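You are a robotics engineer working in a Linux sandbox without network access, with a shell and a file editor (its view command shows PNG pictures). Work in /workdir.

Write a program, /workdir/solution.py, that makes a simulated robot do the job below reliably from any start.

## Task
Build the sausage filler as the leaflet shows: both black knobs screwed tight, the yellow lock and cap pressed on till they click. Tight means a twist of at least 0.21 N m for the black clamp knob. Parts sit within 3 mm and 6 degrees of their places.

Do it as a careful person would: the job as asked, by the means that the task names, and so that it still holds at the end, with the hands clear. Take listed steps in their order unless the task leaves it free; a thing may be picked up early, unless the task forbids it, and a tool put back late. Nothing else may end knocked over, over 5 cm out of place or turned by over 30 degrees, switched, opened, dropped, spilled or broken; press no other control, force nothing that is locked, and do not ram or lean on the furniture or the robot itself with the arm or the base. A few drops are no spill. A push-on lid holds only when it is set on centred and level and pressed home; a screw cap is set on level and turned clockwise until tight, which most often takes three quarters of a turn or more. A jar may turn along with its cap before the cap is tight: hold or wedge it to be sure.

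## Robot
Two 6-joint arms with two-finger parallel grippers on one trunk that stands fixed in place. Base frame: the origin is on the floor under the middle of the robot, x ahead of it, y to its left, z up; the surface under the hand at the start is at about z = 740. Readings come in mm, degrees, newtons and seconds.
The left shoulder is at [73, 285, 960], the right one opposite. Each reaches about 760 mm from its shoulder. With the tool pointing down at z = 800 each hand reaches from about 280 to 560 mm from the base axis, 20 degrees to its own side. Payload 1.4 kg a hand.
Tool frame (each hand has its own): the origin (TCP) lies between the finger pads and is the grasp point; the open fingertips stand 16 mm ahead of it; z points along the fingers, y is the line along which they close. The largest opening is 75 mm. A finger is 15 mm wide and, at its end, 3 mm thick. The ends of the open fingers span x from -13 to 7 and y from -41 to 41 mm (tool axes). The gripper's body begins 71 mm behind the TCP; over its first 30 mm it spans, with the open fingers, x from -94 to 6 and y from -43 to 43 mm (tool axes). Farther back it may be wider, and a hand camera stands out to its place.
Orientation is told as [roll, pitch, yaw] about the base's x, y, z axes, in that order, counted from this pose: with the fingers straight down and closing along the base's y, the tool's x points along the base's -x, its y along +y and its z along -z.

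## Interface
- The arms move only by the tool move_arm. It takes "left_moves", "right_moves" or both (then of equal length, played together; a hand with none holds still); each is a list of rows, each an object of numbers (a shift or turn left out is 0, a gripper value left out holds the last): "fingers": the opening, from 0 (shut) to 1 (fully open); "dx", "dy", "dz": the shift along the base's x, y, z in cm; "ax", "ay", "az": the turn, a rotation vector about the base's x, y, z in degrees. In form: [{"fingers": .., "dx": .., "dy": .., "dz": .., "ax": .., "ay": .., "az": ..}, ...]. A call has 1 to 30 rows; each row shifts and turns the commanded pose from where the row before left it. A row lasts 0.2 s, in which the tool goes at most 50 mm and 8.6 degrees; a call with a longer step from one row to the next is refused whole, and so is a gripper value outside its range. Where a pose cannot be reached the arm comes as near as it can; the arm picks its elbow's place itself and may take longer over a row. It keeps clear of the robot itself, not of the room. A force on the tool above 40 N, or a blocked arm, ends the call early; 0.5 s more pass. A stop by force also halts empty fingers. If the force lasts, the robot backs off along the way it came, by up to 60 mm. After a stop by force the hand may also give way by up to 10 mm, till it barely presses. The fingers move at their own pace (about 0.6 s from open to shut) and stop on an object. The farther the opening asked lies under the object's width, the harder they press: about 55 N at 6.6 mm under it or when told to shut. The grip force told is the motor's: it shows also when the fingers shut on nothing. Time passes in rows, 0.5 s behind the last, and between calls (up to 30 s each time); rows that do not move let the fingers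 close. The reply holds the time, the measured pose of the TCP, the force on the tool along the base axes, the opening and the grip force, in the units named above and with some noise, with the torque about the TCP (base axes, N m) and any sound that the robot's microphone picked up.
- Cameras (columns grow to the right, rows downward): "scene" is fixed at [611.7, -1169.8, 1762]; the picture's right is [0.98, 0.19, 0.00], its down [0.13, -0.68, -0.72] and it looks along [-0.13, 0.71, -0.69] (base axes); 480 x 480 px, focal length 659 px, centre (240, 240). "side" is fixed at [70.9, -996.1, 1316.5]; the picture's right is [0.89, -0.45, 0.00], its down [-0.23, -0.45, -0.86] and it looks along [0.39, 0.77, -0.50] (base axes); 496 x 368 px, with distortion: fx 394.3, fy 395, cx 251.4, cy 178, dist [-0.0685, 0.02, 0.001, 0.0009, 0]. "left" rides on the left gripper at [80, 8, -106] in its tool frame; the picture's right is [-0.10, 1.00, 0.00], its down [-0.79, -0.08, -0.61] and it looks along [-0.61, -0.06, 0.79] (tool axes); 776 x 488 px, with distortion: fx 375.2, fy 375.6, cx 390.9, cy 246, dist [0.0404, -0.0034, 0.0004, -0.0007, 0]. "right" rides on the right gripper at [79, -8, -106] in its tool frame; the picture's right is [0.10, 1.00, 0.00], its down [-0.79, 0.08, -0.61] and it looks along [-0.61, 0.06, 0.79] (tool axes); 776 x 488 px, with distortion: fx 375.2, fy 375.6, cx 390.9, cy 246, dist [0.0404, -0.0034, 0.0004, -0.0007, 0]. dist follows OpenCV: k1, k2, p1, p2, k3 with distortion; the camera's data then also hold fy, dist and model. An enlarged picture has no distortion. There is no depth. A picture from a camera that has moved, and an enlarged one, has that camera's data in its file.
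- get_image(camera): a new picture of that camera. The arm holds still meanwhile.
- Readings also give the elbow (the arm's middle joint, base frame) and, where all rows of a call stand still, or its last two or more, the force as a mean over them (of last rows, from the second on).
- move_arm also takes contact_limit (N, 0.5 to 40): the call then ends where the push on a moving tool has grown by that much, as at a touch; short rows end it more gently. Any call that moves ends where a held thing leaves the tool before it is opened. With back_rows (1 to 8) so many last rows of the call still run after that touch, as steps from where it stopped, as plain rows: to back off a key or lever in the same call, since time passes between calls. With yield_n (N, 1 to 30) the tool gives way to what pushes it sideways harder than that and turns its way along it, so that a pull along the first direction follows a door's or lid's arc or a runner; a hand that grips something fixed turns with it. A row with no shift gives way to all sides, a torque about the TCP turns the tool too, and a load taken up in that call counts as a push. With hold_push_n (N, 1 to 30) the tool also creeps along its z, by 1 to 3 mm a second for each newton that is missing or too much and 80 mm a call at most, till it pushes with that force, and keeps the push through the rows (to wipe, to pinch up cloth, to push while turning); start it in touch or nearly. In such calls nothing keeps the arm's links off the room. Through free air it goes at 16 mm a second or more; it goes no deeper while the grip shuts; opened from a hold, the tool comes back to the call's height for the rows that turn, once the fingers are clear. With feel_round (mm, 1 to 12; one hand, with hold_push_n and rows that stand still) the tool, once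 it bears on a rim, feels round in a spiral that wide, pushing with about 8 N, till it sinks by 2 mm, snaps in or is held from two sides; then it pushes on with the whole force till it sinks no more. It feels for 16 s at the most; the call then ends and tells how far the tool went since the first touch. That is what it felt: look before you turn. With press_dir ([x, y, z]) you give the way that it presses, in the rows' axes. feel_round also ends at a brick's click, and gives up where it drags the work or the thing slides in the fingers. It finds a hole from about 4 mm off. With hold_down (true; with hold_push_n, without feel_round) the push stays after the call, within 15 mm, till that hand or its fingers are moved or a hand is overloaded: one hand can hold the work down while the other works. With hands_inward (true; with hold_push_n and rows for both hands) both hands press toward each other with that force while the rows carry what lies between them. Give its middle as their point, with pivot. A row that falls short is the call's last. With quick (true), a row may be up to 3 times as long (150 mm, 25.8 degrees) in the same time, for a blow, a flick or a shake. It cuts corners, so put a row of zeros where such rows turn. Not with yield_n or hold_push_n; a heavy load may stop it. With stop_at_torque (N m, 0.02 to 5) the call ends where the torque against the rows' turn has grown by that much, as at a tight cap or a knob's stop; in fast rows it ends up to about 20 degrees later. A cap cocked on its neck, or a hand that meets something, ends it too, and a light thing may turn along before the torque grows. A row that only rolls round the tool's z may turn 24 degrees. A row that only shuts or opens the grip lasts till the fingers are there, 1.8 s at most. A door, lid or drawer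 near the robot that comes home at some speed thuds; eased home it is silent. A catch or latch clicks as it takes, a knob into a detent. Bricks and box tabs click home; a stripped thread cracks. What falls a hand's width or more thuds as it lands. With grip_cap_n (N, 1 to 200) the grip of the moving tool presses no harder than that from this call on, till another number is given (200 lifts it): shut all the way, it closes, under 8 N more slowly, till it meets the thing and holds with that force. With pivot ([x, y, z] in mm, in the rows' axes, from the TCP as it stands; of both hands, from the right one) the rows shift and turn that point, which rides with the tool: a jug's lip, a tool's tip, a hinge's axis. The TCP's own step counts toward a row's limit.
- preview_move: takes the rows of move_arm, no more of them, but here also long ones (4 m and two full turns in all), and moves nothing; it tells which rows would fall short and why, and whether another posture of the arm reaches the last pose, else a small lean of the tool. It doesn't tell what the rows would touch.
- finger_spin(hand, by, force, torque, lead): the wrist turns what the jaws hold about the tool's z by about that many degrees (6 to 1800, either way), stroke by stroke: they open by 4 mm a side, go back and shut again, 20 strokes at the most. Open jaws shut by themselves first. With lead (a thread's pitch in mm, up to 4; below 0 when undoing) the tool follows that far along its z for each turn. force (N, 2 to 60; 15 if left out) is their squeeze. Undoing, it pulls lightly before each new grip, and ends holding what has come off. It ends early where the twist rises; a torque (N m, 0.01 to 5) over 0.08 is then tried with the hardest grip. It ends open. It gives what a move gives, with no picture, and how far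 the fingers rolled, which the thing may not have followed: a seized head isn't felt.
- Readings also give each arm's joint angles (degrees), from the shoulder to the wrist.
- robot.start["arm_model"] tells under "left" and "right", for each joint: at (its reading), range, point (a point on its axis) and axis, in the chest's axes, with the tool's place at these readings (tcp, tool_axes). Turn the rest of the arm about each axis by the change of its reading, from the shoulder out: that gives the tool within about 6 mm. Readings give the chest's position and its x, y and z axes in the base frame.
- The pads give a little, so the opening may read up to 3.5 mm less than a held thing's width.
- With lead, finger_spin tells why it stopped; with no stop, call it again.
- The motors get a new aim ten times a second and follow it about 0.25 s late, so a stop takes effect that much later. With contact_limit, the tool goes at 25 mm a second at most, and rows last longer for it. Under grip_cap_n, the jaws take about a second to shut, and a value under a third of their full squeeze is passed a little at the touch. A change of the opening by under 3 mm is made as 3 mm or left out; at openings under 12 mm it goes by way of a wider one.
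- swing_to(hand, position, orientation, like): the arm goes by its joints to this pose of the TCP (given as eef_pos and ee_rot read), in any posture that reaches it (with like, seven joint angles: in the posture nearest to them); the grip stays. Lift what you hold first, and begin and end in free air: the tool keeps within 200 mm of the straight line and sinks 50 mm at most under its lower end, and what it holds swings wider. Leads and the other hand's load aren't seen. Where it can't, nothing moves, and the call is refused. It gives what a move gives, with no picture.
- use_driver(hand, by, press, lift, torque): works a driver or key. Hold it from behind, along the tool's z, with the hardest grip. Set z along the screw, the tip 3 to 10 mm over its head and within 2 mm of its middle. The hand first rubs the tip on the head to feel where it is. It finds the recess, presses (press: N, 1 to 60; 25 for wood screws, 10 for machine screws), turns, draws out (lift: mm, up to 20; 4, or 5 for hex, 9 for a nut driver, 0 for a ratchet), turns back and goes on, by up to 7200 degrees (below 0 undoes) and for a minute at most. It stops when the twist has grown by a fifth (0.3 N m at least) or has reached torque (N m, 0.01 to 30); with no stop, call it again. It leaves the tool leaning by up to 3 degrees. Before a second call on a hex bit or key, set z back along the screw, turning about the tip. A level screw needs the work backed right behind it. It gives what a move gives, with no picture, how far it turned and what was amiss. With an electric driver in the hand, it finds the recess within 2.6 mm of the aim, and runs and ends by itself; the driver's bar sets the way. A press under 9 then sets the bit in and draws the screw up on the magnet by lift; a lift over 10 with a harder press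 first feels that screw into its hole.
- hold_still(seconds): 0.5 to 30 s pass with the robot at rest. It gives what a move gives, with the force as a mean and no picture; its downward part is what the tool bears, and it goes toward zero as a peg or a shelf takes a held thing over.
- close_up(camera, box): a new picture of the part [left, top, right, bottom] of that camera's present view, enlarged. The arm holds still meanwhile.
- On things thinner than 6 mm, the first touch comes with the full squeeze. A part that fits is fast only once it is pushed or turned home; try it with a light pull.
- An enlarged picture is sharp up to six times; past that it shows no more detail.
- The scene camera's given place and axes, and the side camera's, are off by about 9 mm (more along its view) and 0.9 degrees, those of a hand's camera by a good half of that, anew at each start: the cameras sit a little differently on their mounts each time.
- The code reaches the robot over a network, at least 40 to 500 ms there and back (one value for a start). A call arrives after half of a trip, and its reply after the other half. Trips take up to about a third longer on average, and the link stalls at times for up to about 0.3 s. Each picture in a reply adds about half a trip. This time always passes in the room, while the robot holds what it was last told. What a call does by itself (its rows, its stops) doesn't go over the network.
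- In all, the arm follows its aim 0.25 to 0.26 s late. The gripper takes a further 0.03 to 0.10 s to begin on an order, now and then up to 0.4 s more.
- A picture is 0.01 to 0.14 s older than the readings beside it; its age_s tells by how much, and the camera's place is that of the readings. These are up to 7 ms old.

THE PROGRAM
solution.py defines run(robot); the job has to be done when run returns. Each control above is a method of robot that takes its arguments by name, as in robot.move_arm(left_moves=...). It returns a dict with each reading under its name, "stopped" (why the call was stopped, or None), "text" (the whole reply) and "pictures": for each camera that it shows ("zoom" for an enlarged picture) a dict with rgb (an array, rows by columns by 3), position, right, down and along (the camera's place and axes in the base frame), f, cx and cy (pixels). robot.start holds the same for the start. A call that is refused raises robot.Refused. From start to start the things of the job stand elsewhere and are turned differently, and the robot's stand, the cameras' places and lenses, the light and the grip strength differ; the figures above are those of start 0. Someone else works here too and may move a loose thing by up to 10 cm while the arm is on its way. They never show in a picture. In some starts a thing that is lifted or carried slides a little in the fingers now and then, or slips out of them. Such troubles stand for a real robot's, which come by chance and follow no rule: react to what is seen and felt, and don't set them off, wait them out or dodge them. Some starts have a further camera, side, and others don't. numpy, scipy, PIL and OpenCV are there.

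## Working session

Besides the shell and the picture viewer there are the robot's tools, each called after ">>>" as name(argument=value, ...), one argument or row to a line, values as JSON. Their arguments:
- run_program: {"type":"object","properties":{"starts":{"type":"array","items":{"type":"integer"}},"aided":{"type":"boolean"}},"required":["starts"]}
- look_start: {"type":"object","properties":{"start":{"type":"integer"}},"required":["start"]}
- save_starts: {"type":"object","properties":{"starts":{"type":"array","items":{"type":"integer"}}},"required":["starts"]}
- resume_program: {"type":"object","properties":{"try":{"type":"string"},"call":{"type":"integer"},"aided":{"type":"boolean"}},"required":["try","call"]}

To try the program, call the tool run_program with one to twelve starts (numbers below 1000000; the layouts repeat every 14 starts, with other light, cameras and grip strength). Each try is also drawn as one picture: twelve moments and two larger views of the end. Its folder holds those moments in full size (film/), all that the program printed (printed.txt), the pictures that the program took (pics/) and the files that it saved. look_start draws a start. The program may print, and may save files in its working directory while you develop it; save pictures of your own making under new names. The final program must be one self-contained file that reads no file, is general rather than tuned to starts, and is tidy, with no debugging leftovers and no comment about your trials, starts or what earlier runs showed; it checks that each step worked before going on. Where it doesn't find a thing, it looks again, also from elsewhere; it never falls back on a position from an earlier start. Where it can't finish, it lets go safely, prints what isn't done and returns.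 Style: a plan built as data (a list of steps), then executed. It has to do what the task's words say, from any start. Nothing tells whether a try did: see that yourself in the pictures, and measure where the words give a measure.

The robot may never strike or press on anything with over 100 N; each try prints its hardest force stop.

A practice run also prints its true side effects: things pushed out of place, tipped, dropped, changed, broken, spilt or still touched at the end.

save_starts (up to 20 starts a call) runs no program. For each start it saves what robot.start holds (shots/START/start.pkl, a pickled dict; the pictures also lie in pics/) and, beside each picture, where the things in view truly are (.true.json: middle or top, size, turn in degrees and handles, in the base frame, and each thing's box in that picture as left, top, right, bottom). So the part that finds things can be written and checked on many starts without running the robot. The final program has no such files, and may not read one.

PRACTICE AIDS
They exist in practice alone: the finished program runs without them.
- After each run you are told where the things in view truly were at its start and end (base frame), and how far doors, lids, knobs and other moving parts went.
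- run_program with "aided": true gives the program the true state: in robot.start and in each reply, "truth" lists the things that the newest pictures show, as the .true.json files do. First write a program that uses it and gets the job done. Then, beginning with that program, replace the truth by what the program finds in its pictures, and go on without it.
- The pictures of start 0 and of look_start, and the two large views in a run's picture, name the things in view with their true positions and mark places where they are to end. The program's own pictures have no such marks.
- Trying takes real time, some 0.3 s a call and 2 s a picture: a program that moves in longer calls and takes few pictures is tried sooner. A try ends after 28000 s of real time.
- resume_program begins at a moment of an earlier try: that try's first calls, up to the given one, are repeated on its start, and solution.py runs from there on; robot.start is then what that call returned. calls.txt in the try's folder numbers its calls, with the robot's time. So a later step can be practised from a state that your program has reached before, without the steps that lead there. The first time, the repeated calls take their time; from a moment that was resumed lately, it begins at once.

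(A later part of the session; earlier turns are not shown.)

```bash
cd /workdir; cat src/l_planning.py
```

```text
# ---------------------------------------------------------------- keeping clear

LINK_RADIUS = 44.0
HAND_MARGINS = np.r_[np.tile(np.interp(FINGER_POINTS[:, 2], (-60, -5), (6, 1)), 2), np.full(len(HOUSING_POINTS), 7.0)]
TABLE_MARGINS = np.r_[np.tile(np.interp(FINGER_POINTS[:, 2], (-50, 0), (4, -2.5)), 2), np.zeros(len(HOUSING_POINTS))]


def link_points(arm, joints):
    """Points on the axes of the upper arm, the forearm, the wrist and its motor."""
    places = carry(arm.root, chain(arm.side, joints)[1])
    shares = [np.linspace(0, 1, count + 1)[1:, None] for count in (8, 8, 3, 3)]
    links = [places[..., k:k + 1, :] * (1 - share) + places[..., k + 1:k + 2, :] * share for k, share in enumerate(shares)]
    return np.concatenate(links, -2)[..., 3:, :]


class Limb:
    """An arm and its load, standing still, as a thing to keep clear of."""

    def __init__(self, arm, rise=0.0):
        self.links = link_points(arm, arm.joints) + rise * UP
        bodies = [Body(HOUSING, arm.tool), *arm.hand()[:2], *filter(None, [arm.held])]
        self.bodies = [Body(body.shape, shift(z=rise) @ body.at) for body in bodies]

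    def gaps(self, points):
        gaps = np.min([body.gaps(points, 105.0) for body in self.bodies], 0)
        near = ((points > self.links.min(0) - 120) & (points < self.links.max(0) + 120)).all(1)
        away = np.linalg.norm(points[near, None] - self.links, axis=2).min(1) - LINK_RADIUS
        gaps[near] = np.minimum(gaps[near], away)
        return gaps - 28


def clearance(arm, joints, opening, obstacles, load=None):
    """How much room, beyond the least that it needs, the arm has in each of these postures."""
    joints = np.atleast_2d(joints)
    own = hand_skin(opening) if load is None else np.vstack([hand_skin(opening), load])
    tools, links = arm.tools(joints), link_points(arm, joints)
    points = np.concatenate([own @ tools[:, :3, :3].transpose(0, 2, 1) + tools[:, None, :3, 3], links], 1)
    rest = np.r_[np.zeros(len(own) - len(HAND_MARGINS)), np.full(links.shape[1], LINK_RADIUS + 5)]
    gaps = np.min([thing.gaps(points.reshape(-1, 3)) for thing in (Body(STAND, np.eye(4)), *obstacles)], 0)
    return np.minimum(gaps.reshape(len(joints), -1) - np.r_[HAND_MARGINS, rest],
                      points[..., 2] - TABLE - np.r_[TABLE_MARGINS, rest]).min(1)


def strain(arm, joints):
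    """How awkward postures are for fine work; without end where they cannot be taken."""
    room, joints = headroom(joints), np.nan_to_num(joints)
    tools, places = chain(arm.side, joints)
    radius = np.linalg.norm((tools[..., :3, 3] - arm.shoulder)[..., :2], axis=-1)
    bend = np.maximum(joints[..., 2] - ELBOW_BEND, 1)
    cost = (5 / np.maximum(room, 1) + ((joints[..., 4] - 90) / 45) ** 2 + (joints[..., 5] / 110) ** 2
            + (30 / bend) ** 4 + (radius / 520) ** 4 + (210 / np.maximum(radius, 1)) ** 4)
    clear = STAND.distance(places[..., 2:, :]).min(-1) > LINK_RADIUS + 12
    return np.where((room > 2.5) & (bend > 16) & clear, cost, np.inf)


def straight(start, goal):
    """Poses along the straight line between two."""
    move = between(start, goal)
    count = int(max(norm(move[:3]) / 6, norm(move[3:]) / 3)) + 2
    return np.array([nudged(start, share * move) for share in np.linspace(0, 1, count)])


def route(arm, goal, obstacles, margin=16.0):
    """Postures through which the arm gets to the goal with room to spare; None if there is no way."""
    load = None if arm.held is None else carry(arm.grip, arm.held.shape.skin[:350])
    ends = np.array([arm.joints, goal])
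    end_tools, end_room = arm.tools(ends), clearance(arm, ends, arm.opening, obstacles, load)

    def passable(a, b):
        joints = np.linspace(a, b, int(np.abs(b - a).max() / 1.5) + 2)
        for some in (joints[::6], joints):
            away = np.linalg.norm(arm.tools(some)[:, None, :3, 3] - end_tools[:, :3, 3], axis=2)
            need = np.minimum(margin, (end_room - 3 + 0.1 * away).min(1))
            if (clearance(arm, some, arm.opening, obstacles, load) < need).any():
                return False
        return True

    if passable(*ends):
        return list(ends)
    nodes = [*ends]
    for tool, joints in zip(end_tools, ends):
        for rise, back, tilt in itertools.product((45, 100, 170, 240), (0, 70, 150), (0, 14)):
            own = turn("z", -arm.side * joints[0])[:3, :3]
            nodes.append(arm.solve(nudged(tool, np.r_[own @ (-back, 0, rise), own @ (0, -tilt, 0)])))
        nodes += [arm.solve(nudged(tool, step)) for step in CHANCE.normal((0, 0, 50, 0, 0, 0), (55, 55, 45, 10, 10, 15), (30, 6))]
    for _ in range(40):
        swing = -arm.side * CHANCE.uniform(ends[:, 0].min() - 12, ends[:, 0].max() + 12)
        nodes.append(arm.posture(swing, *CHANCE.uniform((230, 0, 0, 880), (560, 45, 0, 1120))))
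        nodes[-1][5] = CHANCE.uniform(*np.sort(ends[:, 5]))
    nodes = np.array(nodes[2:])[np.isfinite(strain(arm, np.array(nodes[2:])))]
    nodes = np.vstack([ends, nodes[clearance(arm, nodes, arm.opening, obstacles, load) > 0.6 * margin]])
    costs = np.linalg.norm((nodes[:, None] - nodes) * (1, 1, 0.8, 0.7, 0.7, 0.5), axis=2) + 15
    checked = {(0, 1)}
    costs[0, 1] = costs[1, 0] = np.inf
    for _ in range(250):
        before, way = dijkstra(costs, indices=1, return_predecessors=True)[1], [0]
        while before[way[-1]] >= 0:
            way.append(before[way[-1]])
        if len(way) == 1:
            return None
        for a, b in zip(way, way[1:]):
            if (a, b) not in checked and not passable(nodes[a], nodes[b]):
                costs[a, b] = costs[b, a] = np.inf
                break
            checked.add((a, b))
        else:
            return list(nodes[way])
    return None


def framed(cameras, points):
    """The share of the points that a hand's camera, at each of these poses, has in its picture beside the shut fingers."""
    local = (points - cameras[:, None, :3, 3]) @ cameras[:, :3, :3]
    across, down = np.moveaxis(local[..., :2] / np.maximum(local[..., 2:], 1), -1, 0)
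    return ((np.abs(across) < 0.95) & (np.abs(down) < 0.58) & (np.abs(across) > 0.8 * down + 0.15)).mean(1)


def watch_posts(watcher, arm, scene, spot, sink):
    """New postures, best first, from which the watcher's camera sees the arm's work at a spot and leaves it room."""
    choices = vantages(watcher, spot, (190, 560), (0, 65), 12000, ((-0.6, -0.35), (0.6, 0.25)))
    cameras, work = watcher.tools(choices) @ watcher.mount, np.vstack([thing.skin for thing in (scene.base, *scene.built)])
    marks = [work[np.argsort(np.linalg.norm(work - spot, axis=1))[:400:10]]] + ([arm.held.skin[:40]] if arm.held else [])
    rays, own = cameras[:, :3, 3] - spot, unit((arm.tool @ arm.mount)[:2, 3] - spot[:2])
    away, novelty = np.linalg.norm(rays, axis=1), np.linalg.norm((cameras - watcher.tool @ watcher.mount)[:, :3, 3], axis=1)
    costs = (away / 250 + (rays[:, :2] @ own) ** 2 / (rays[:, :2] ** 2).sum(1) + ((rays[:, 2] / away - 0.55) / 0.3) ** 2
             + 0.15 * strain(watcher, choices) + 2 * np.exp(-(novelty / 90) ** 2)
             - 2 * framed(cameras, work[::len(work) // 60]) - 5 * framed(cameras, around(spot, np.array([35, 35, 20]))))
    limbs = [Limb(arm, rise) for rise in (-sink, 0, 30)]
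    things = [scene.base, *scene.parts]
    posts = []
    for some in np.array_split(np.argsort(costs), len(costs) // 60 + 1):
        if len(posts) < 25 and len(some):
            for k in some[clearance(watcher, choices[some], 0, [*scene.obstacles(), *limbs]) > 22][:15]:
                hidden = [np.any([body.hides(spot + rays[k], points) for body in (*limbs[1].bodies, *things)], 0).mean()
                          for points in marks]
                posts.append((costs[k] + 3 * sum(hidden), k))
    return [choices[k] for _, k in sorted(posts)]


# ---------------------------------------------------------------- choosing how to hold a part

HOVER = 40.0


@dataclass
class Move:
    """How a part goes from one place to another: both poses are those on which the grip lies."""
    arm: Arm
    grip: Grip
    shape: Shape
    source: np.ndarray
    goal: np.ndarray
    cost: float


def freed(grip):
    """The fingers' gap that lets go of a part."""
    return min(grip.width + 12, grip.opening, WIDEST)


def hold_costs(arm, holds, poses, rise):
    """The strain of each of the tool's poses on a part for each of the part's poses, there and lifted."""
    tools = poses[None] @ np.array(holds)[:, None]
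    return (strain(arm, arm.solve(tools)) + strain(arm, arm.solve(shift(z=rise) @ tools))) / 2


def has_room(arm, tool, opening, rise, obstacles):
    """Whether the hand can come straight down to this pose."""
    joints = arm.solve(np.array([shift(z=z) @ tool for z in spaced(0, rise, 14)]))
    return all(clearance(arm, some, opening, obstacles).min() > 0 for some in (joints[:1], joints[1:]))


def hemmed_in(tool, opening, obstacles):
    """Whether the hand could not rise from this pose straight up into free air."""
    points = (carry(tool, hand_skin(opening)[::3]) + np.outer(range(60, 241, 30), UP)[:, None]).reshape(-1, 3)
    return min(thing.gaps(points).min() for thing in obstacles) < 8


def can_take(arm, grip, part, source, obstacles):
    """Whether the hand has room to come down on a part and to shut, and the part to turn square in it."""
    tool, others = source @ grip.approach, [thing for thing in obstacles if thing is not part]
    if not has_room(arm, tool, grip.opening, HOVER, [part, *others]) or not has_room(arm, tool, grip.width, 1, others):
        return False
    turned = carry(tool @ inverse(grip.tool), part.shape.skin)
    return grip.skew is None or all(thing.gaps(turned).min() > min(4, thing.gaps(part.skin).min() - 1) for thing in others)


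def takers(arms, part, obstacles):
    """The arms and grips that can take a part among the obstacles, easiest first, each with its cost."""
    grips, sources = part.kind.grips, part.at @ part.kind.symmetry
    options = [(arm, grip, grip.cost + costs) for arm in arms
               for grip, costs in zip(grips, hold_costs(arm, [grip.approach for grip in grips], sources, HOVER))]
    for arm, grip, costs in sorted(options, key=lambda option: option[2].min()):
        for k in np.argsort(costs)[:np.isfinite(costs).sum()]:
            if can_take(arm, grip, part, sources[k], obstacles):
                yield arm, grip, costs[k]
                break


def plan_move(arms, part, goal, rise, obstacles, later, rough=False, effort=400):
    """The easiest way for one arm to take a part among the obstacles and to set it down among the later ones."""
    kind = part.kind
    grips = [grip for grip in kind.grips if rough or not grip.rough]
    sources, goals = part.at @ kind.symmetry, goal @ kind.symmetry
    options = []
    for arm in arms:
        taking = hold_costs(arm, [grip.approach for grip in grips], sources, HOVER)
        setting = 1.5 * hold_costs(arm, [grip.tool for grip in grips], goals, rise)
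        options += [(grip.cost + a.min() + b.min(), arm, grip, a, b) for grip, a, b in zip(grips, taking, setting)]
    best, checks = None, itertools.count()

    def easiest(poses, costs, fits):
        return next(((poses[k], costs[k]) for k in np.argsort(costs)[:np.isfinite(costs).sum()]
                     if next(checks) < effort and fits(poses[k])), (None, np.inf))

    for least, arm, grip, taking, setting in sorted(options, key=lambda option: option[0]):
        if least >= (best.cost if best else np.inf):
            break
        source, first = easiest(sources, taking, lambda at: can_take(arm, grip, part, at, obstacles))
        if source is not None:
            first += 2 * hemmed_in(source @ grip.approach, grip.opening, obstacles)
            target, second = easiest(goals, setting, lambda at: all(
                has_room(arm, at @ grip.tool, gap, height, later) for gap, height in ((freed(grip), rise), (grip.width, 1))))
            if grip.cost + first + second < (best.cost if best else np.inf):
                best = Move(arm, grip, part.shape, source, target, grip.cost + first + second)
    return best


def in_the_way(move, rise, parts):
    """Those of the parts that leave no room for a move, and the cells of the table that it needs."""
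    arm, grip, taken = move.arm, move.grip, Body(move.shape, move.source)
    needed = [footprint(Body(shape, tool), 30) for tool in (move.source @ grip.approach, move.goal @ grip.tool)
              for shape in (HOUSING, BLADE)]
    return [part for part in parts if not can_take(arm, grip, taken, move.source, [part])
            or not has_room(arm, move.goal @ grip.tool, freed(grip), rise, [part])], np.any(needed, 0)


@dataclass
class Stage:
    """The filler as it stands before a step, the pose at which the step's part is let go, and the room over it."""
    filler: list
    seat: np.ndarray
    rise: float


def staged(step, base):
    before = itertools.takewhile(lambda other: other is not step, PLAN)
    built = [Body(other.kind.shape, base @ other.seat) for other in before if other.action == "fit_part"]
    return Stage([Body(BASE, base), *built], base @ shift(z=step.release) @ step.seat, step.entries[0] + 14)


def last_fitting(kind):
    return [step for step in PLAN if step.action == "fit_part" and step.kind is kind][-1]


class Padded:
    """A body with a margin round it."""

    def __init__(self, body, margin):
        self.body, self.margin = body, margin

    def gaps(self, points):
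        return self.body.gaps(points) - self.margin


def crowded(arms, scene, parts, base, margin):
    """Those of the parts that no hand could take when their turn comes, with the filler being built there."""
    fixed, found = scene.obstacles(scene.base, *scene.parts), []
    for part in parts:
        filler = [Padded(body, margin) for body in staged(last_fitting(part.kind), base).filler]
        if not any(takers(arms, part, [*fixed, *filler])) and any(takers(arms, part, fixed)):
            found.append(part)
    return found


def parking_places(scene, part, taken, count=900):
    """Poses at which a part would lie free on the table, outside the cells that are taken."""
    for body in scene.bodies(part):
        taken = taken | footprint(body, 8 + 0.15 * (body.skin[:, 2].max() - TABLE))
    room = np.minimum(scene.room, distance_map(~taken))
    outline = carry(part.kind.lying, part.shape.skin[:80])
    spots = GROUND[(room > 30) & (GROUND[..., 0] > 240) & (GROUND[..., 0] < 660) & (np.abs(GROUND[..., 1]) < 600)]
    places = [shift(*spot) @ turn("z", CHANCE.uniform(0, 360)) for spot in CHANCE.permutation(spots)[:count]]
    places = [(on_map(room, carry(place, outline)).min(), place @ part.kind.lying) for place in places]
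    return [(25 / free, place) for free, place in places if free > 18]


def plan_parking(arms, scene, part, taken, obstacles, stage):
    """A way to lay a part on a free spot from where it can be brought to its seat, or at least be taken again."""
    kind, later = part.kind, scene.obstacles(part)
    then = [*scene.obstacles(part, scene.base, *scene.built), *stage.filler]
    holds = {arm: [] for arm in arms}
    for arm, grip, cost in itertools.islice(takers(arms, part, obstacles), 24):
        holds[arm].append((grip.tool, cost))
    fine = [grip for grip in kind.grips if not grip.rough and grip.skew is None]
    seating = {arm: np.minimum(hold_costs(arm, [grip.tool for grip in fine], stage.seat @ kind.symmetry, stage.rise).min(1), 20)
               + [grip.cost for grip in fine] for arm in arms}
    choices = []
    for cost, place in parking_places(scene, part, taken)[:250 * any(holds.values())]:
        poses = place @ kind.symmetry[::len(kind.symmetry) // 8 + 1]
        there = min((hold_costs(arm, tools, poses, HOVER).min(1) + costs).min()
                    for arm in arms if holds[arm] for tools, costs in [zip(*holds[arm])])
        if np.isfinite(there):
            onward = min((hold_costs(arm, [grip.tool for grip in fine], poses, HOVER).min(1) + seating[arm]).min() for arm in arms)
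            choices.append((cost + there + onward + norm((place - part.at)[:3, 3]) / 400, Part(kind, place)))
    choices = [parked for cost, parked in sorted(choices, key=lambda choice: choice[0])[:12] if np.isfinite(cost)]
    tests = [lambda parked: plan_move(arms, parked, stage.seat, stage.rise, then, then, effort=120),
             lambda parked: any(takers(arms, parked, then))]
    moves = (test(parked) and plan_move(arms, part, parked.at, HOVER, obstacles, later, True)
             for test in tests for parked in choices)
    return next(filter(None, moves), None)


# ---------------------------------------------------------------- choosing how to press and to turn

def press_poses(top, tilts=(8, 14, 20, 27, 35)):
    """The poses at which the shut fingertips stand on a point."""
    return np.array([pinch(top, heading, tilt, 0.3) for heading in range(0, 360, 10) for tilt in tilts])


def press_costs(arm, tools):
    """The strain of pressing down from these poses; it grows with the load on the soft wrist."""
    joints = arm.solve(tools)
    bend = np.linalg.norm(arm.give(np.nan_to_num(joints), -UP, (0, 0, 16))[..., 3:], axis=-1)
    return strain(arm, joints) + strain(arm, arm.solve(shift(z=15) @ tools)) / 2 + (bend / 0.2) ** 2


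def plan_press(arms, top, obstacles, gap=0):
    """The arm and the tool's pose for pressing down on a point, or on both sides of it."""
    tools = press_poses(top)
    options = [(cost, arm, tool) for arm in arms for cost, tool in zip(press_costs(arm, tools), tools) if np.isfinite(cost)]
    for _, arm, tool in sorted(options, key=lambda option: option[0]):
        if has_room(arm, tool, gap, 15, obstacles):
            return arm, tool
    raise Setback("no hand has the room to press")


def plan_strokes(arms, seat, obstacles):
    """The arm and the tool's poses, 5 degrees apart, for a long and easy clockwise stroke on a knob."""
    options = []
    for arm, grip in itertools.product(arms, [grip for grip in KNOB.grips if not grip.rough]):
        outward = shift(*seat[:3, 3]) @ turn("z", bearing(seat[:3, 3] - arm.shoulder))
        tools = np.array([outward @ turn("z", angle) @ grip.tool for angle in range(100, -101, -5)])
        joints = arm.solve(tools)
        costs = np.where(headroom(joints) > 5, strain(arm, joints), np.inf)
        costs[clearance(arm, np.nan_to_num(joints), grip.opening, obstacles) < 1] = np.inf
        options += [(costs[first:last].max() + grip.cost + 60 / (last - first - 3), arm, tools[first:last])
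                    for first, last in itertools.combinations(range(len(tools) + 1), 2) if last - first > 8]
    cost, arm, tools = min(options, key=lambda option: option[0])
    if np.isinf(cost):
        raise Setback("no hand can turn the knob")
    return arm, tools


# ---------------------------------------------------------------- choosing where the base goes

PLATE = np.vstack([np.c_[spaced(-95, 95, 12), np.full(17, y)] for y in (-70, -5, 60)]
                  + [np.c_[np.full(12, x), spaced(-70, 60, 12)] for x in (-95, 95)])
SWAY = 95.0


def placed(states, points):
    """Points of the base on the table for states (x, y, yaw) of the base."""
    return np.asarray(points, float) @ turns(2, states[..., 2])[..., :2, :2].swapaxes(-1, -2) + states[..., None, :2]


def state_pose(states):
    poses = np.zeros(states.shape[:-1] + (4, 4))
    poses[..., :3, :3], poses[..., :2, 3], poses[..., 2:, 3] = turns(2, states[..., 2]), states[..., :2], (TABLE, 1)
    return poses


def drawn(states, rods, pulls, steps=12):
    """The states that the base passes when one of its rods is drawn straight across the table."""
    passed = []
    for _ in range(steps):
        lever = rods[:, None] * ROD_X * turns(2, states[:, 2])[:, :2, 0]
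        across = lever[:, ::-1] * (-1, 1)
        spin = (across * pulls).sum(1) / steps / (SWAY ** 2 + ROD_X ** 2)
        states = states + np.c_[pulls / steps - spin[:, None] * across, np.degrees(spin)]
        passed.append(states)
    return np.array(passed)


@dataclass
class Need:
    """Ways to do an awkward step: the tool's poses on the base, low and lifted, the fingers' gaps and the costs."""
    tools: np.ndarray
    gaps: np.ndarray
    costs: np.ndarray
    filler: list


def bench_needs():
    needs = []
    for step in PLAN:
        if step.action == "press":
            stage, top = staged(last_fitting(step.kind), np.eye(4)), carry(step.seat, (0, 0, step.kind.shape.high[2] + 2))
            ways = [(tool, 0, 15, 0) for tool in press_poses(top, (14,))]
        elif step.kind in (NOZZLE, LOCK, BRIDGE):
            stage = staged(step, np.eye(4))
            ways = [(stage.seat @ spin @ grip.tool, freed(grip), stage.rise, grip.cost)
                    for grip in step.kind.grips for spin in step.kind.symmetry if not grip.rough and grip.skew is None]
        else:
            continue
        ways = [([tool, shift(z=rise) @ tool], gap, cost) for tool, gap, rise, cost in ways
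                if all((body.distance(carry(tool, hand_skin(gap))) > HAND_MARGINS).all() for body in stage.filler)]
        needs.append(Need(*map(np.array, zip(*ways[::len(ways) // 20 + 1])), stage.filler))
    return needs


def unmet(arms, needs, base, obstacles, margin):
    """How many of the needs find no hand that has room for them with the base at this pose."""
    def met(need):
        things = [*(Padded(thing, margin) for thing in (Body(STAND, np.eye(4)), *obstacles)),
                  *(Body(body.shape, base @ body.at) for body in need.filler)]
        return any(np.isfinite(strain(arm, joints)).all() and clearance(arm, joints, gap, things).min() > 0
                   for arm in arms for joints, gap in zip(arm.solve(base @ need.tools), need.gaps))

    return sum(not met(need) for need in needs)


def bench_costs(arms, needs, states):
    """How awkward the work is with the base in these states."""
    cells, back = np.unique(np.round(states / (8, 8, 4)) * (8, 8, 4), axis=0, return_inverse=True)
    costs = np.full((len(needs), len(cells)), 20.0)
    for arm, (cost, need) in itertools.product(arms, zip(costs, needs)):
        near = np.flatnonzero(np.linalg.norm(cells[:, :2] - arm.shoulder[:2], axis=1) < 540)
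        for some in np.array_split(near, len(near) // 200 + 1):
            joints = arm.solve(state_pose(cells[some])[:, None, None] @ need.tools)
            awkward = strain(arm, joints) + np.maximum(9 - headroom(joints), 0)
            cost[some] = np.minimum(cost[some], (awkward.mean(2) + need.costs).min(1))
    return costs.sum(0)[back.ravel()] + (np.maximum(340 - states[:, 0], 0) / 20) ** 2


def carrying_costs(arms, parts):
    """Gives a function that tells, for a pose of the base, how awkward it is to bring the parts to their seats."""
    grips = {part: [grip for grip in part.kind.grips if not grip.rough] for part in parts}
    taking = {(arm, part): hold_costs(arm, [grip.approach for grip in grips[part]], part.at @ part.kind.symmetry, HOVER).min(1)
              + [grip.cost for grip in grips[part]] for arm in arms for part in parts}

    def cost(part, base):
        stage, holds = staged(last_fitting(part.kind), base), [grip.tool for grip in grips[part]]
        seats = stage.seat @ part.kind.symmetry[::len(part.kind.symmetry) // 12 + 1]
        direct = min((taking[arm, part] + 1.5 * hold_costs(arm, holds, seats, stage.rise).min(1)).min() for arm in arms)
        return min(direct, 7 + part.shape.reach / 8)

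    return lambda base: sum(cost(part, base) for part in parts) / 2


@dataclass
class Draw:
    """One pull on a rod: the poses that the base passes, where it is to end up, and the parts and cells in its way."""
    rod: int
    poses: np.ndarray
    goal: np.ndarray
    in_the_way: list
    swept: np.ndarray


def plan_draws(arms, scene, needs, count=2400):
    """The first pulls of the best ways to draw the base to a better place in one or two pulls, best first."""
    start, fixed = np.r_[scene.base.at[:2, 3], bearing(scene.base.at[:, 0])], scene.obstacles(scene.base, *scene.parts)
    rooms = [scene.room, *(distance_map(~footprint(part, 0)) for part in scene.loose)]
    spare = [min(14, on_map(room, placed(start, PLATE)).min() - 2) for room in rooms]
    stuck = crowded(arms, scene, scene.loose, scene.base.at, 0)
    hard = np.array([True, *(part in stuck for part in scene.loose)])

    carrying = carrying_costs(arms, scene.loose)

    def flaws(base, margin):
        return 20 * (unmet(arms, needs, base, fixed, margin) + len(crowded(arms, scene, stuck, base, margin)))

    def rate(ways):
        states, costs, stages = np.tile(start, (len(ways), 1)), np.zeros(len(ways)), []
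        for rods, pulls in zip(ways[:, :, 0].T, ways[:, :, 1:].swapaxes(0, 1)):
            hitch, length = states[:, :2] + rods[:, None] * ROD_X * turns(2, states[:, 2])[:, :2, 0], np.hypot(*pulls.T)
            radii = np.linalg.norm(np.array([hitch, hitch + pulls]) - [[[arm.shoulder[:2]]] for arm in arms], axis=3)
            fine = (np.abs(radii - 500) < 180).all(1).any(0) & (np.abs(length - 150) < 130) & ((hitch + pulls)[:, 0] > 300)
            costs += np.where(length > 0, np.where(fine, 3 + length / 200, np.inf), 0)
            stages.append(drawn(states, rods, pulls))
            states = stages[-1][-1]
        passed = np.vstack(stages)
        plates = placed(passed[1::2], PLATE)
        touched = np.array([on_map(room, plates).min((0, 2)) < least for room, least in zip(rooms, spare)])
        fine = np.isfinite(costs) & ~touched[hard].any(0)
        costs[fine] += bench_costs(arms, needs, states[fine]) + touched[:, fine].sum(0)
        order = np.flatnonzero(fine)[np.argsort(costs[fine])]
        firsts = np.unique(np.c_[ways[order, 0, 0], np.round(states[order] / (25, 25, 12))], axis=0, return_index=True)[1]
        return order[np.sort(firsts)], costs, passed, touched[1:]

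    ways = np.dstack([CHANCE.choice((-1, 1), (count, 2)), CHANCE.normal((-50, 0), 80, (count, 2, 2))])
    ways[::2, 1, 1:] = 0
    for spread in (30, 15, 8):
        best = ways[rate(ways)[0][:120]]
        ways = np.vstack([best, *(best + CHANCE.normal(0, (0, spread, spread), best.shape) * (best != 0) for _ in range(12))])
    order, costs, passed, touched = rate(ways)
    idle = bench_costs(arms, needs, start[None])[0] + carrying(scene.base.at) + flaws(scene.base.at, 0)
    queue = sorted((costs[k] + carrying(state_pose(passed[-1, k])), False, k) for k in order[:70])
    while queue and queue[0][0] < idle:
        cost, checked, k = heapq.heappop(queue)
        goal = state_pose(passed[-1, k])
        if not checked:
            heapq.heappush(queue, (cost + flaws(goal, 10), True, k))
            continue
        swept = np.zeros(CELLS[::-1], np.uint8)
        for plate in (placed(start, PLATE), *placed(passed[:, k], PLATE)):
            cv2.fillConvexPoly(swept, cv2.convexHull(np.rint((plate - CORNER) / CELL).astype(np.int32)), 1)
        yield Draw(ways[k, 0, 0], state_pose(np.vstack([start, passed[2:12:3, k]])), goal,
                   list(itertools.compress(scene.loose, touched[:, k])), morph(swept, cv2.MORPH_DILATE, 15))


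def plan_hitch(arms, draw, obstacles):
    """The arm and the tool's poses for a draw: before the rod, on it, at the pull's end, and clear again."""
    options = []
    rods = [carry(at, (draw.rod * ROD_X, 0, 0)) for at in draw.poses]
    for arm, skew, tilt, height in itertools.product(arms, range(-60, 61, 15), (56, 64), (85, 100, 115)):
        tools = [hand_at(rod + height * UP, bearing(rod - arm.shoulder) + skew, tilt) @ shift(z=6) for rod in rods]
        away = [shift(*-55 * tool[:2, 2] / norm(tool[:2, 2])) @ tool for tool in (tools[0], tools[-1])]
        tools = np.array([away[0], *tools, away[1]])
        options.append((strain(arm, arm.solve(tools)).mean() + (height - 85) / 40, arm, tools))
    for cost, arm, tools in sorted(options, key=lambda option: option[0]):
        checks = zip(arm.solve(tools), [draw.poses[0], *draw.poses, draw.poses[-1]])
        if np.isfinite(cost) and all(clearance(arm, joints, 30, [*obstacles, Body(BASE, at)])[0] > 0 for joints, at in checks):
            return arm, tools
    return None
```

```bash
cd /workdir; ps aux | grep "c6.py" | head; cat /tmp/c6.py; cat /tmp/c6.out | tail; cat dev/off.py; cat dev/pick.py; cat dev/x6.py
```

```text
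agent     9658  0.0  0.0   4320  2612 ?        S    12:44   0:00 grep c6.py
exec(open('/workdir/dev/cases.py').read())
def one(f):
    try: return one_compare(f)
    except Exception as e: return dict(f=f, kind='crash', ok=False, e=np.zeros(3), sup=[], held=0, tilt=repr(e), cpu=0)
fs = case_files('compare', sys.argv[1])
R = pmap(one, fs); pickle.dump(R, open('/tmp/cmp6.pkl', 'wb'))
for kind in sorted({r['kind'] for r in R}):
    X = [r for r in R if r['kind'] == kind]; e = np.array([r['e'] for r in X if r['ok']]); n = np.abs(e).max(1) if len(e) else e
    print(kind, len(X), 'fail', sum(not r['ok'] for r in X), 'rms', np.sqrt(np.nanmean(e ** 2, 0)), '>2:', (n > 2).sum(), '>4:', (n > 4).sum(), 'cpu %.1f' % np.mean([r['cpu'] for r in X]))
for r in R:
    if np.abs(r['e']).max() > 3.5 or not r['ok']: print(tag(r['f']), r['kind'], r['held'], r['ok'], r['e'], sups(r['sup']), r['tilt'])
# offline helpers
import glob, json, pickle, os, sys, time
for f in sorted(glob.glob('/workdir/src/[a-y]_*.py')): exec(compile(open(f).read(),f,'exec'))
np.set_printoptions(precision=2, suppress=True, linewidth=170)
from PIL import Image
def loadpic(stem):
    p=json.load(open(stem+'.json')); p['rgb']=np.array(Image.open(stem+'.png').convert('RGB')); return p
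def overlay(view,bodies,others=(),scale=1,rot=True,gain=1.0,box=None):
    im=cv2.resize(np.clip((np.exp(view.tone)-25)*float(gain),0,255).astype(np.uint8),None,fx=scale,fy=scale,interpolation=cv2.INTER_CUBIC)
    for b in bodies:
        t=Trace(view,b,(*bodies,*others))
        if len(t.contours)==0: continue
        for u,v in (t.project()[1]+0.5)*scale-0.5: cv2.circle(im,(int(u*16),int(v*16)),16,(0,255,0),-1,cv2.LINE_AA,4)
    if box is not None: im=im[int(box[1]*scale):int(box[3]*scale),int(box[0]*scale):int(box[2]*scale)]
    return im[::-1,::-1] if rot else im
def sheet(ims,cols=2,out='/tmp/m.png',scale=1):
    w=max(i.shape[1] for i in ims);h=max(i.shape[0] for i in ims)
    W=Image.new('RGB',(w*cols,h*((len(ims)+cols-1)//cols)))
    for k,i in enumerate(ims): W.paste(Image.fromarray(np.ascontiguousarray(i)),((k%cols)*w,(k//cols)*h))
    if scale!=1: W=W.resize((int(W.width*scale),int(W.height*scale)),Image.LANCZOS)
    W.save(out)
def dimfit(make,d,keys,pairs,free,reaches=(2,1,0.6,0.4),others=()):
    """pairs: list of (view, body); all bodies get shape make(d); free: bodies with slack"""
    from scipy.optimize import least_squares
    for reach in reaches:
        sh=make(d); tr=[]
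        for v,b in pairs:
            b.shape=sh; t=Trace(v,b,(b,*others)); t.eye=carry(inverse(b.at),v.eye); allc=sh.contours(t.eye)
            t.mask=v.sees(carry(b.at,allc[:,:3]),(b,*others))
            if t.mask.sum()<4: continue
            t.search(reach); _,miss,_,w=t.misfit(0.5*reach); _,px,_,n=t.project()
            t.n=n; t.e=px+n*(miss*t.scale)[:,None]; t.w=np.sqrt(w); tr.append(t)
        a0=[b.at for b in free]; x0=np.array([d[k] for k in keys],float); nf=6*len(free)
        sl=np.concatenate([b.slack for b in free])
        def res(x):
            for i,b in enumerate(free): b.at=nudged(a0[i],x[6*i:6*i+6])
            dd=dict(d); dd.update(zip(keys,x[nf:])); s=make(dd); r=[0.3*x[:nf]/sl,0.05*(x[nf:]-x0)]
            for t in tr:
                c=s.contours(t.eye)
                if len(c)!=len(t.mask): r.append(np.zeros(len(t.w))); continue
                c=c[t.mask]
                r.append(t.w*((t.view.project(carry(t.body.at,c[:,:3]))[0]-t.e)*t.n).sum(1))
            return np.concatenate(r)
        s=least_squares(res,np.r_[np.zeros(nf),x0],loss='soft_l1',f_scale=0.7,diff_step=None,max_nfev=8); r=res(s.x)
        d.update(zip(keys,s.x[nf:].tolist()))
    for v,b in pairs: b.shape=make(d)
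    print({k:round(d[k],2) for k in keys},'rms px %.2f'%np.sqrt(np.mean(r**2)))

def load_run(path):
    D=pickle.load(open(path+'/log.pkl','rb')); arms={}
    for l in D['log']:
        if l['h'] not in arms:
            a=arms[l['h']]=Arm.__new__(Arm); a.name=l['h']; a.side=1 if l['h']=='left' else -1; a.offsets=np.zeros(6); a.root=np.eye(4); a.mount=a.seen_mount=l['mount']; a.opening=l['opening']; a.held=None
    return D,arms
def mkview(arms,l):
    a=arms[l['h']]; a.sensed=l['sensed']; a.opening=l['opening']; return a.view(l['pic'])

def load_cal(st):
    D,arms=load_run(f'runs/012_start{st}'); c,B=pickle.load(open('dev/cal012.pkl','rb'))[st]
    for h,a in arms.items(): a.offsets,a.mount,a.root=c[h]
    return D,arms,B

def load_survey(st):
    import glob as g
    D=pickle.load(open(g.glob(f'/workdir/runs/01[67]_start{st}/survey.pkl')[0],'rb')); arms={}
    for v in D['arms']:
        a=Arm.__new__(Arm); vars(a).update(v); a.push=np.zeros(6); arms[a.name]=a
    return arms,[(arms[h],q,p) for h,q,p in D['shots']],D['base']
LAYOUTS=pickle.load(open('/workdir/dev/layouts.pkl','rb'))
def nameof(t):
    if hasattr(t,'kind'): return t.kind.name
    for k,v in globals().items():
        if v is getattr(t,'shape',0): return k
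    return type(t).__name__
def why(arm,joints,opening,obstacles,load=None):
    own = hand_skin(opening) if load is None else np.vstack([hand_skin(opening), load])
    L=link_points(arm,joints); P=np.vstack([carry(arm.tools(joints),own),L]); rest=np.r_[np.zeros(len(own)-len(HAND_MARGINS)),np.full(len(L),LINK_RADIUS+5)]
    R=[(t.gaps(P)-np.r_[HAND_MARGINS,rest],nameof(t)) for t in (Body(STAND,np.eye(4)),*obstacles)]+[(P[:,2]-TABLE-np.r_[TABLE_MARGINS,rest],'table')]
    g,n=min(R,key=lambda r:r[0].min()); k=g.argmin()
    return '%s %.1f at %s'%(n,g[k],own[k].round() if k<len(own) else 'link%d'%(k-len(own)))
import collections
def why_take(arms,S,part,rough=True,n=6):
    C=collections.Counter()
    for arm in arms:
        grips=[g for g in part.kind.grips if rough or not g.rough]; src=part.at@part.kind.symmetry
        H=hold_costs(arm,[g.approach for g in grips],src,HOVER)
        for g,h in zip(grips,H):
            for k in np.flatnonzero(np.isfinite(h)):
                T=src[k]@g.approach
                if has_room(arm,T,g.opening,HOVER,S.obstacles()): C[arm.name,'ok' if can_take(arm,g,part,src[k],S.obstacles()) else 'swing','rough'*g.rough]+=1
                else:
                    J=arm.solve(np.array([shift(z=z)@T for z in spaced(0,HOVER,14)])); j=clearance(arm,J,g.opening,S.obstacles()).argmin()
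                    C[arm.name,why(arm,J[j],g.opening,S.obstacles()).rsplit(' at',1)[0].rsplit(' ',1)[0]]+=1
    return C.most_common(12)
def why_seat(arms,S,part,seat,rise):
    C=collections.Counter()
    for arm in arms:
        grips=[g for g in part.kind.grips if not g.rough]; src=seat@part.kind.symmetry
        H=hold_costs(arm,[g.tool for g in grips],src,rise); ob=S.obstacles(part)
        for g,h in zip(grips,H):
            for k in np.flatnonzero(np.isfinite(h)):
                T=src[k]@g.tool
                if has_room(arm,T,freed(g),rise,ob): C[arm.name,'ok',round(180-lean(T))]+=1
                else:
                    J=arm.solve(np.array([shift(z=z)@T for z in spaced(0,rise,14)])); j=clearance(arm,J,freed(g),ob).argmin()
                    C[arm.name,why(arm,J[j],freed(g),ob).rsplit(' at',1)[0].rsplit(' ',1)[0]]+=1
    return C.most_common(12)
def scatter(x,y,cols,title='',size=(420,330)):
    W,H=size; im=np.full((H,W,3),255,np.uint8); x=np.asarray(x,float); y=np.asarray(y,float)
    def ticks(v):
        lo,hi=v.min(),v.max(); hi=max(hi,lo+1e-3); s=10**np.floor(np.log10((hi-lo)/4)); s*=[k for k in (1,2,5,10) if (hi-lo)/(s*k)<=8][0]
        return np.floor(lo/s)*s,np.ceil(hi/s)*s,s
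    x0,x1,xs=ticks(x); y0,y1,ys=ticks(y); X=lambda v:int(40+(v-x0)/(x1-x0)*(W-50)); Y=lambda v:int(H-22-(v-y0)/(y1-y0)*(H-40))
    for v in np.arange(x0,x1+xs/2,xs): cv2.line(im,(X(v),Y(y0)),(X(v),Y(y1)),(220,220,220)); cv2.putText(im,'%g'%round(v,3),(X(v)-10,H-6),0,.38,(0,0,0))
    for v in np.arange(y0,y1+ys/2,ys): cv2.line(im,(X(x0),Y(v)),(X(x1),Y(v)),(220,220,220)); cv2.putText(im,'%g'%round(v,3),(2,Y(v)+4),0,.38,(0,0,0))
    C=[(220,0,0),(255,160,0),(0,0,220),(0,190,220),(0,150,0),(150,0,150),(0,0,0),(130,130,130),(120,70,0),(255,0,255)]
    for a,b,c in zip(x,y,cols): cv2.circle(im,(X(a),Y(b)),2,C[int(c)%10],-1)
    cv2.putText(im,title,(45,13),0,.45,(0,0,0)); return im
import pickle as _pk
def _named():
    g=globals(); d={k:v for k,v in g.items() if isinstance(v,(Kind,Shape)) or (isinstance(v,type) and v.__name__==k and k in('Arm','Scene','Part','Body','Boards','Move','Grip','Group','View','Shape','Step'))}
    d.update({'shape '+k:v.shape for k,v in list(d.items()) if isinstance(v,Kind)}); return d
def dump(obj,path):
    ids={id(v):k for k,v in _named().items()}
    class P(_pk.Pickler):
        def persistent_id(self,o): return ids.get(id(o))
    with open(path,'wb') as f: P(f).dump(obj)
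def undump(path):
    d=_named()
    class U(_pk.Unpickler):
        def persistent_load(self,k): return d[k]
    with open(path,'rb') as f: return U(f).load()
ATTEMPTS = 3
def experiment(b, first):
    steps(b, first)
```

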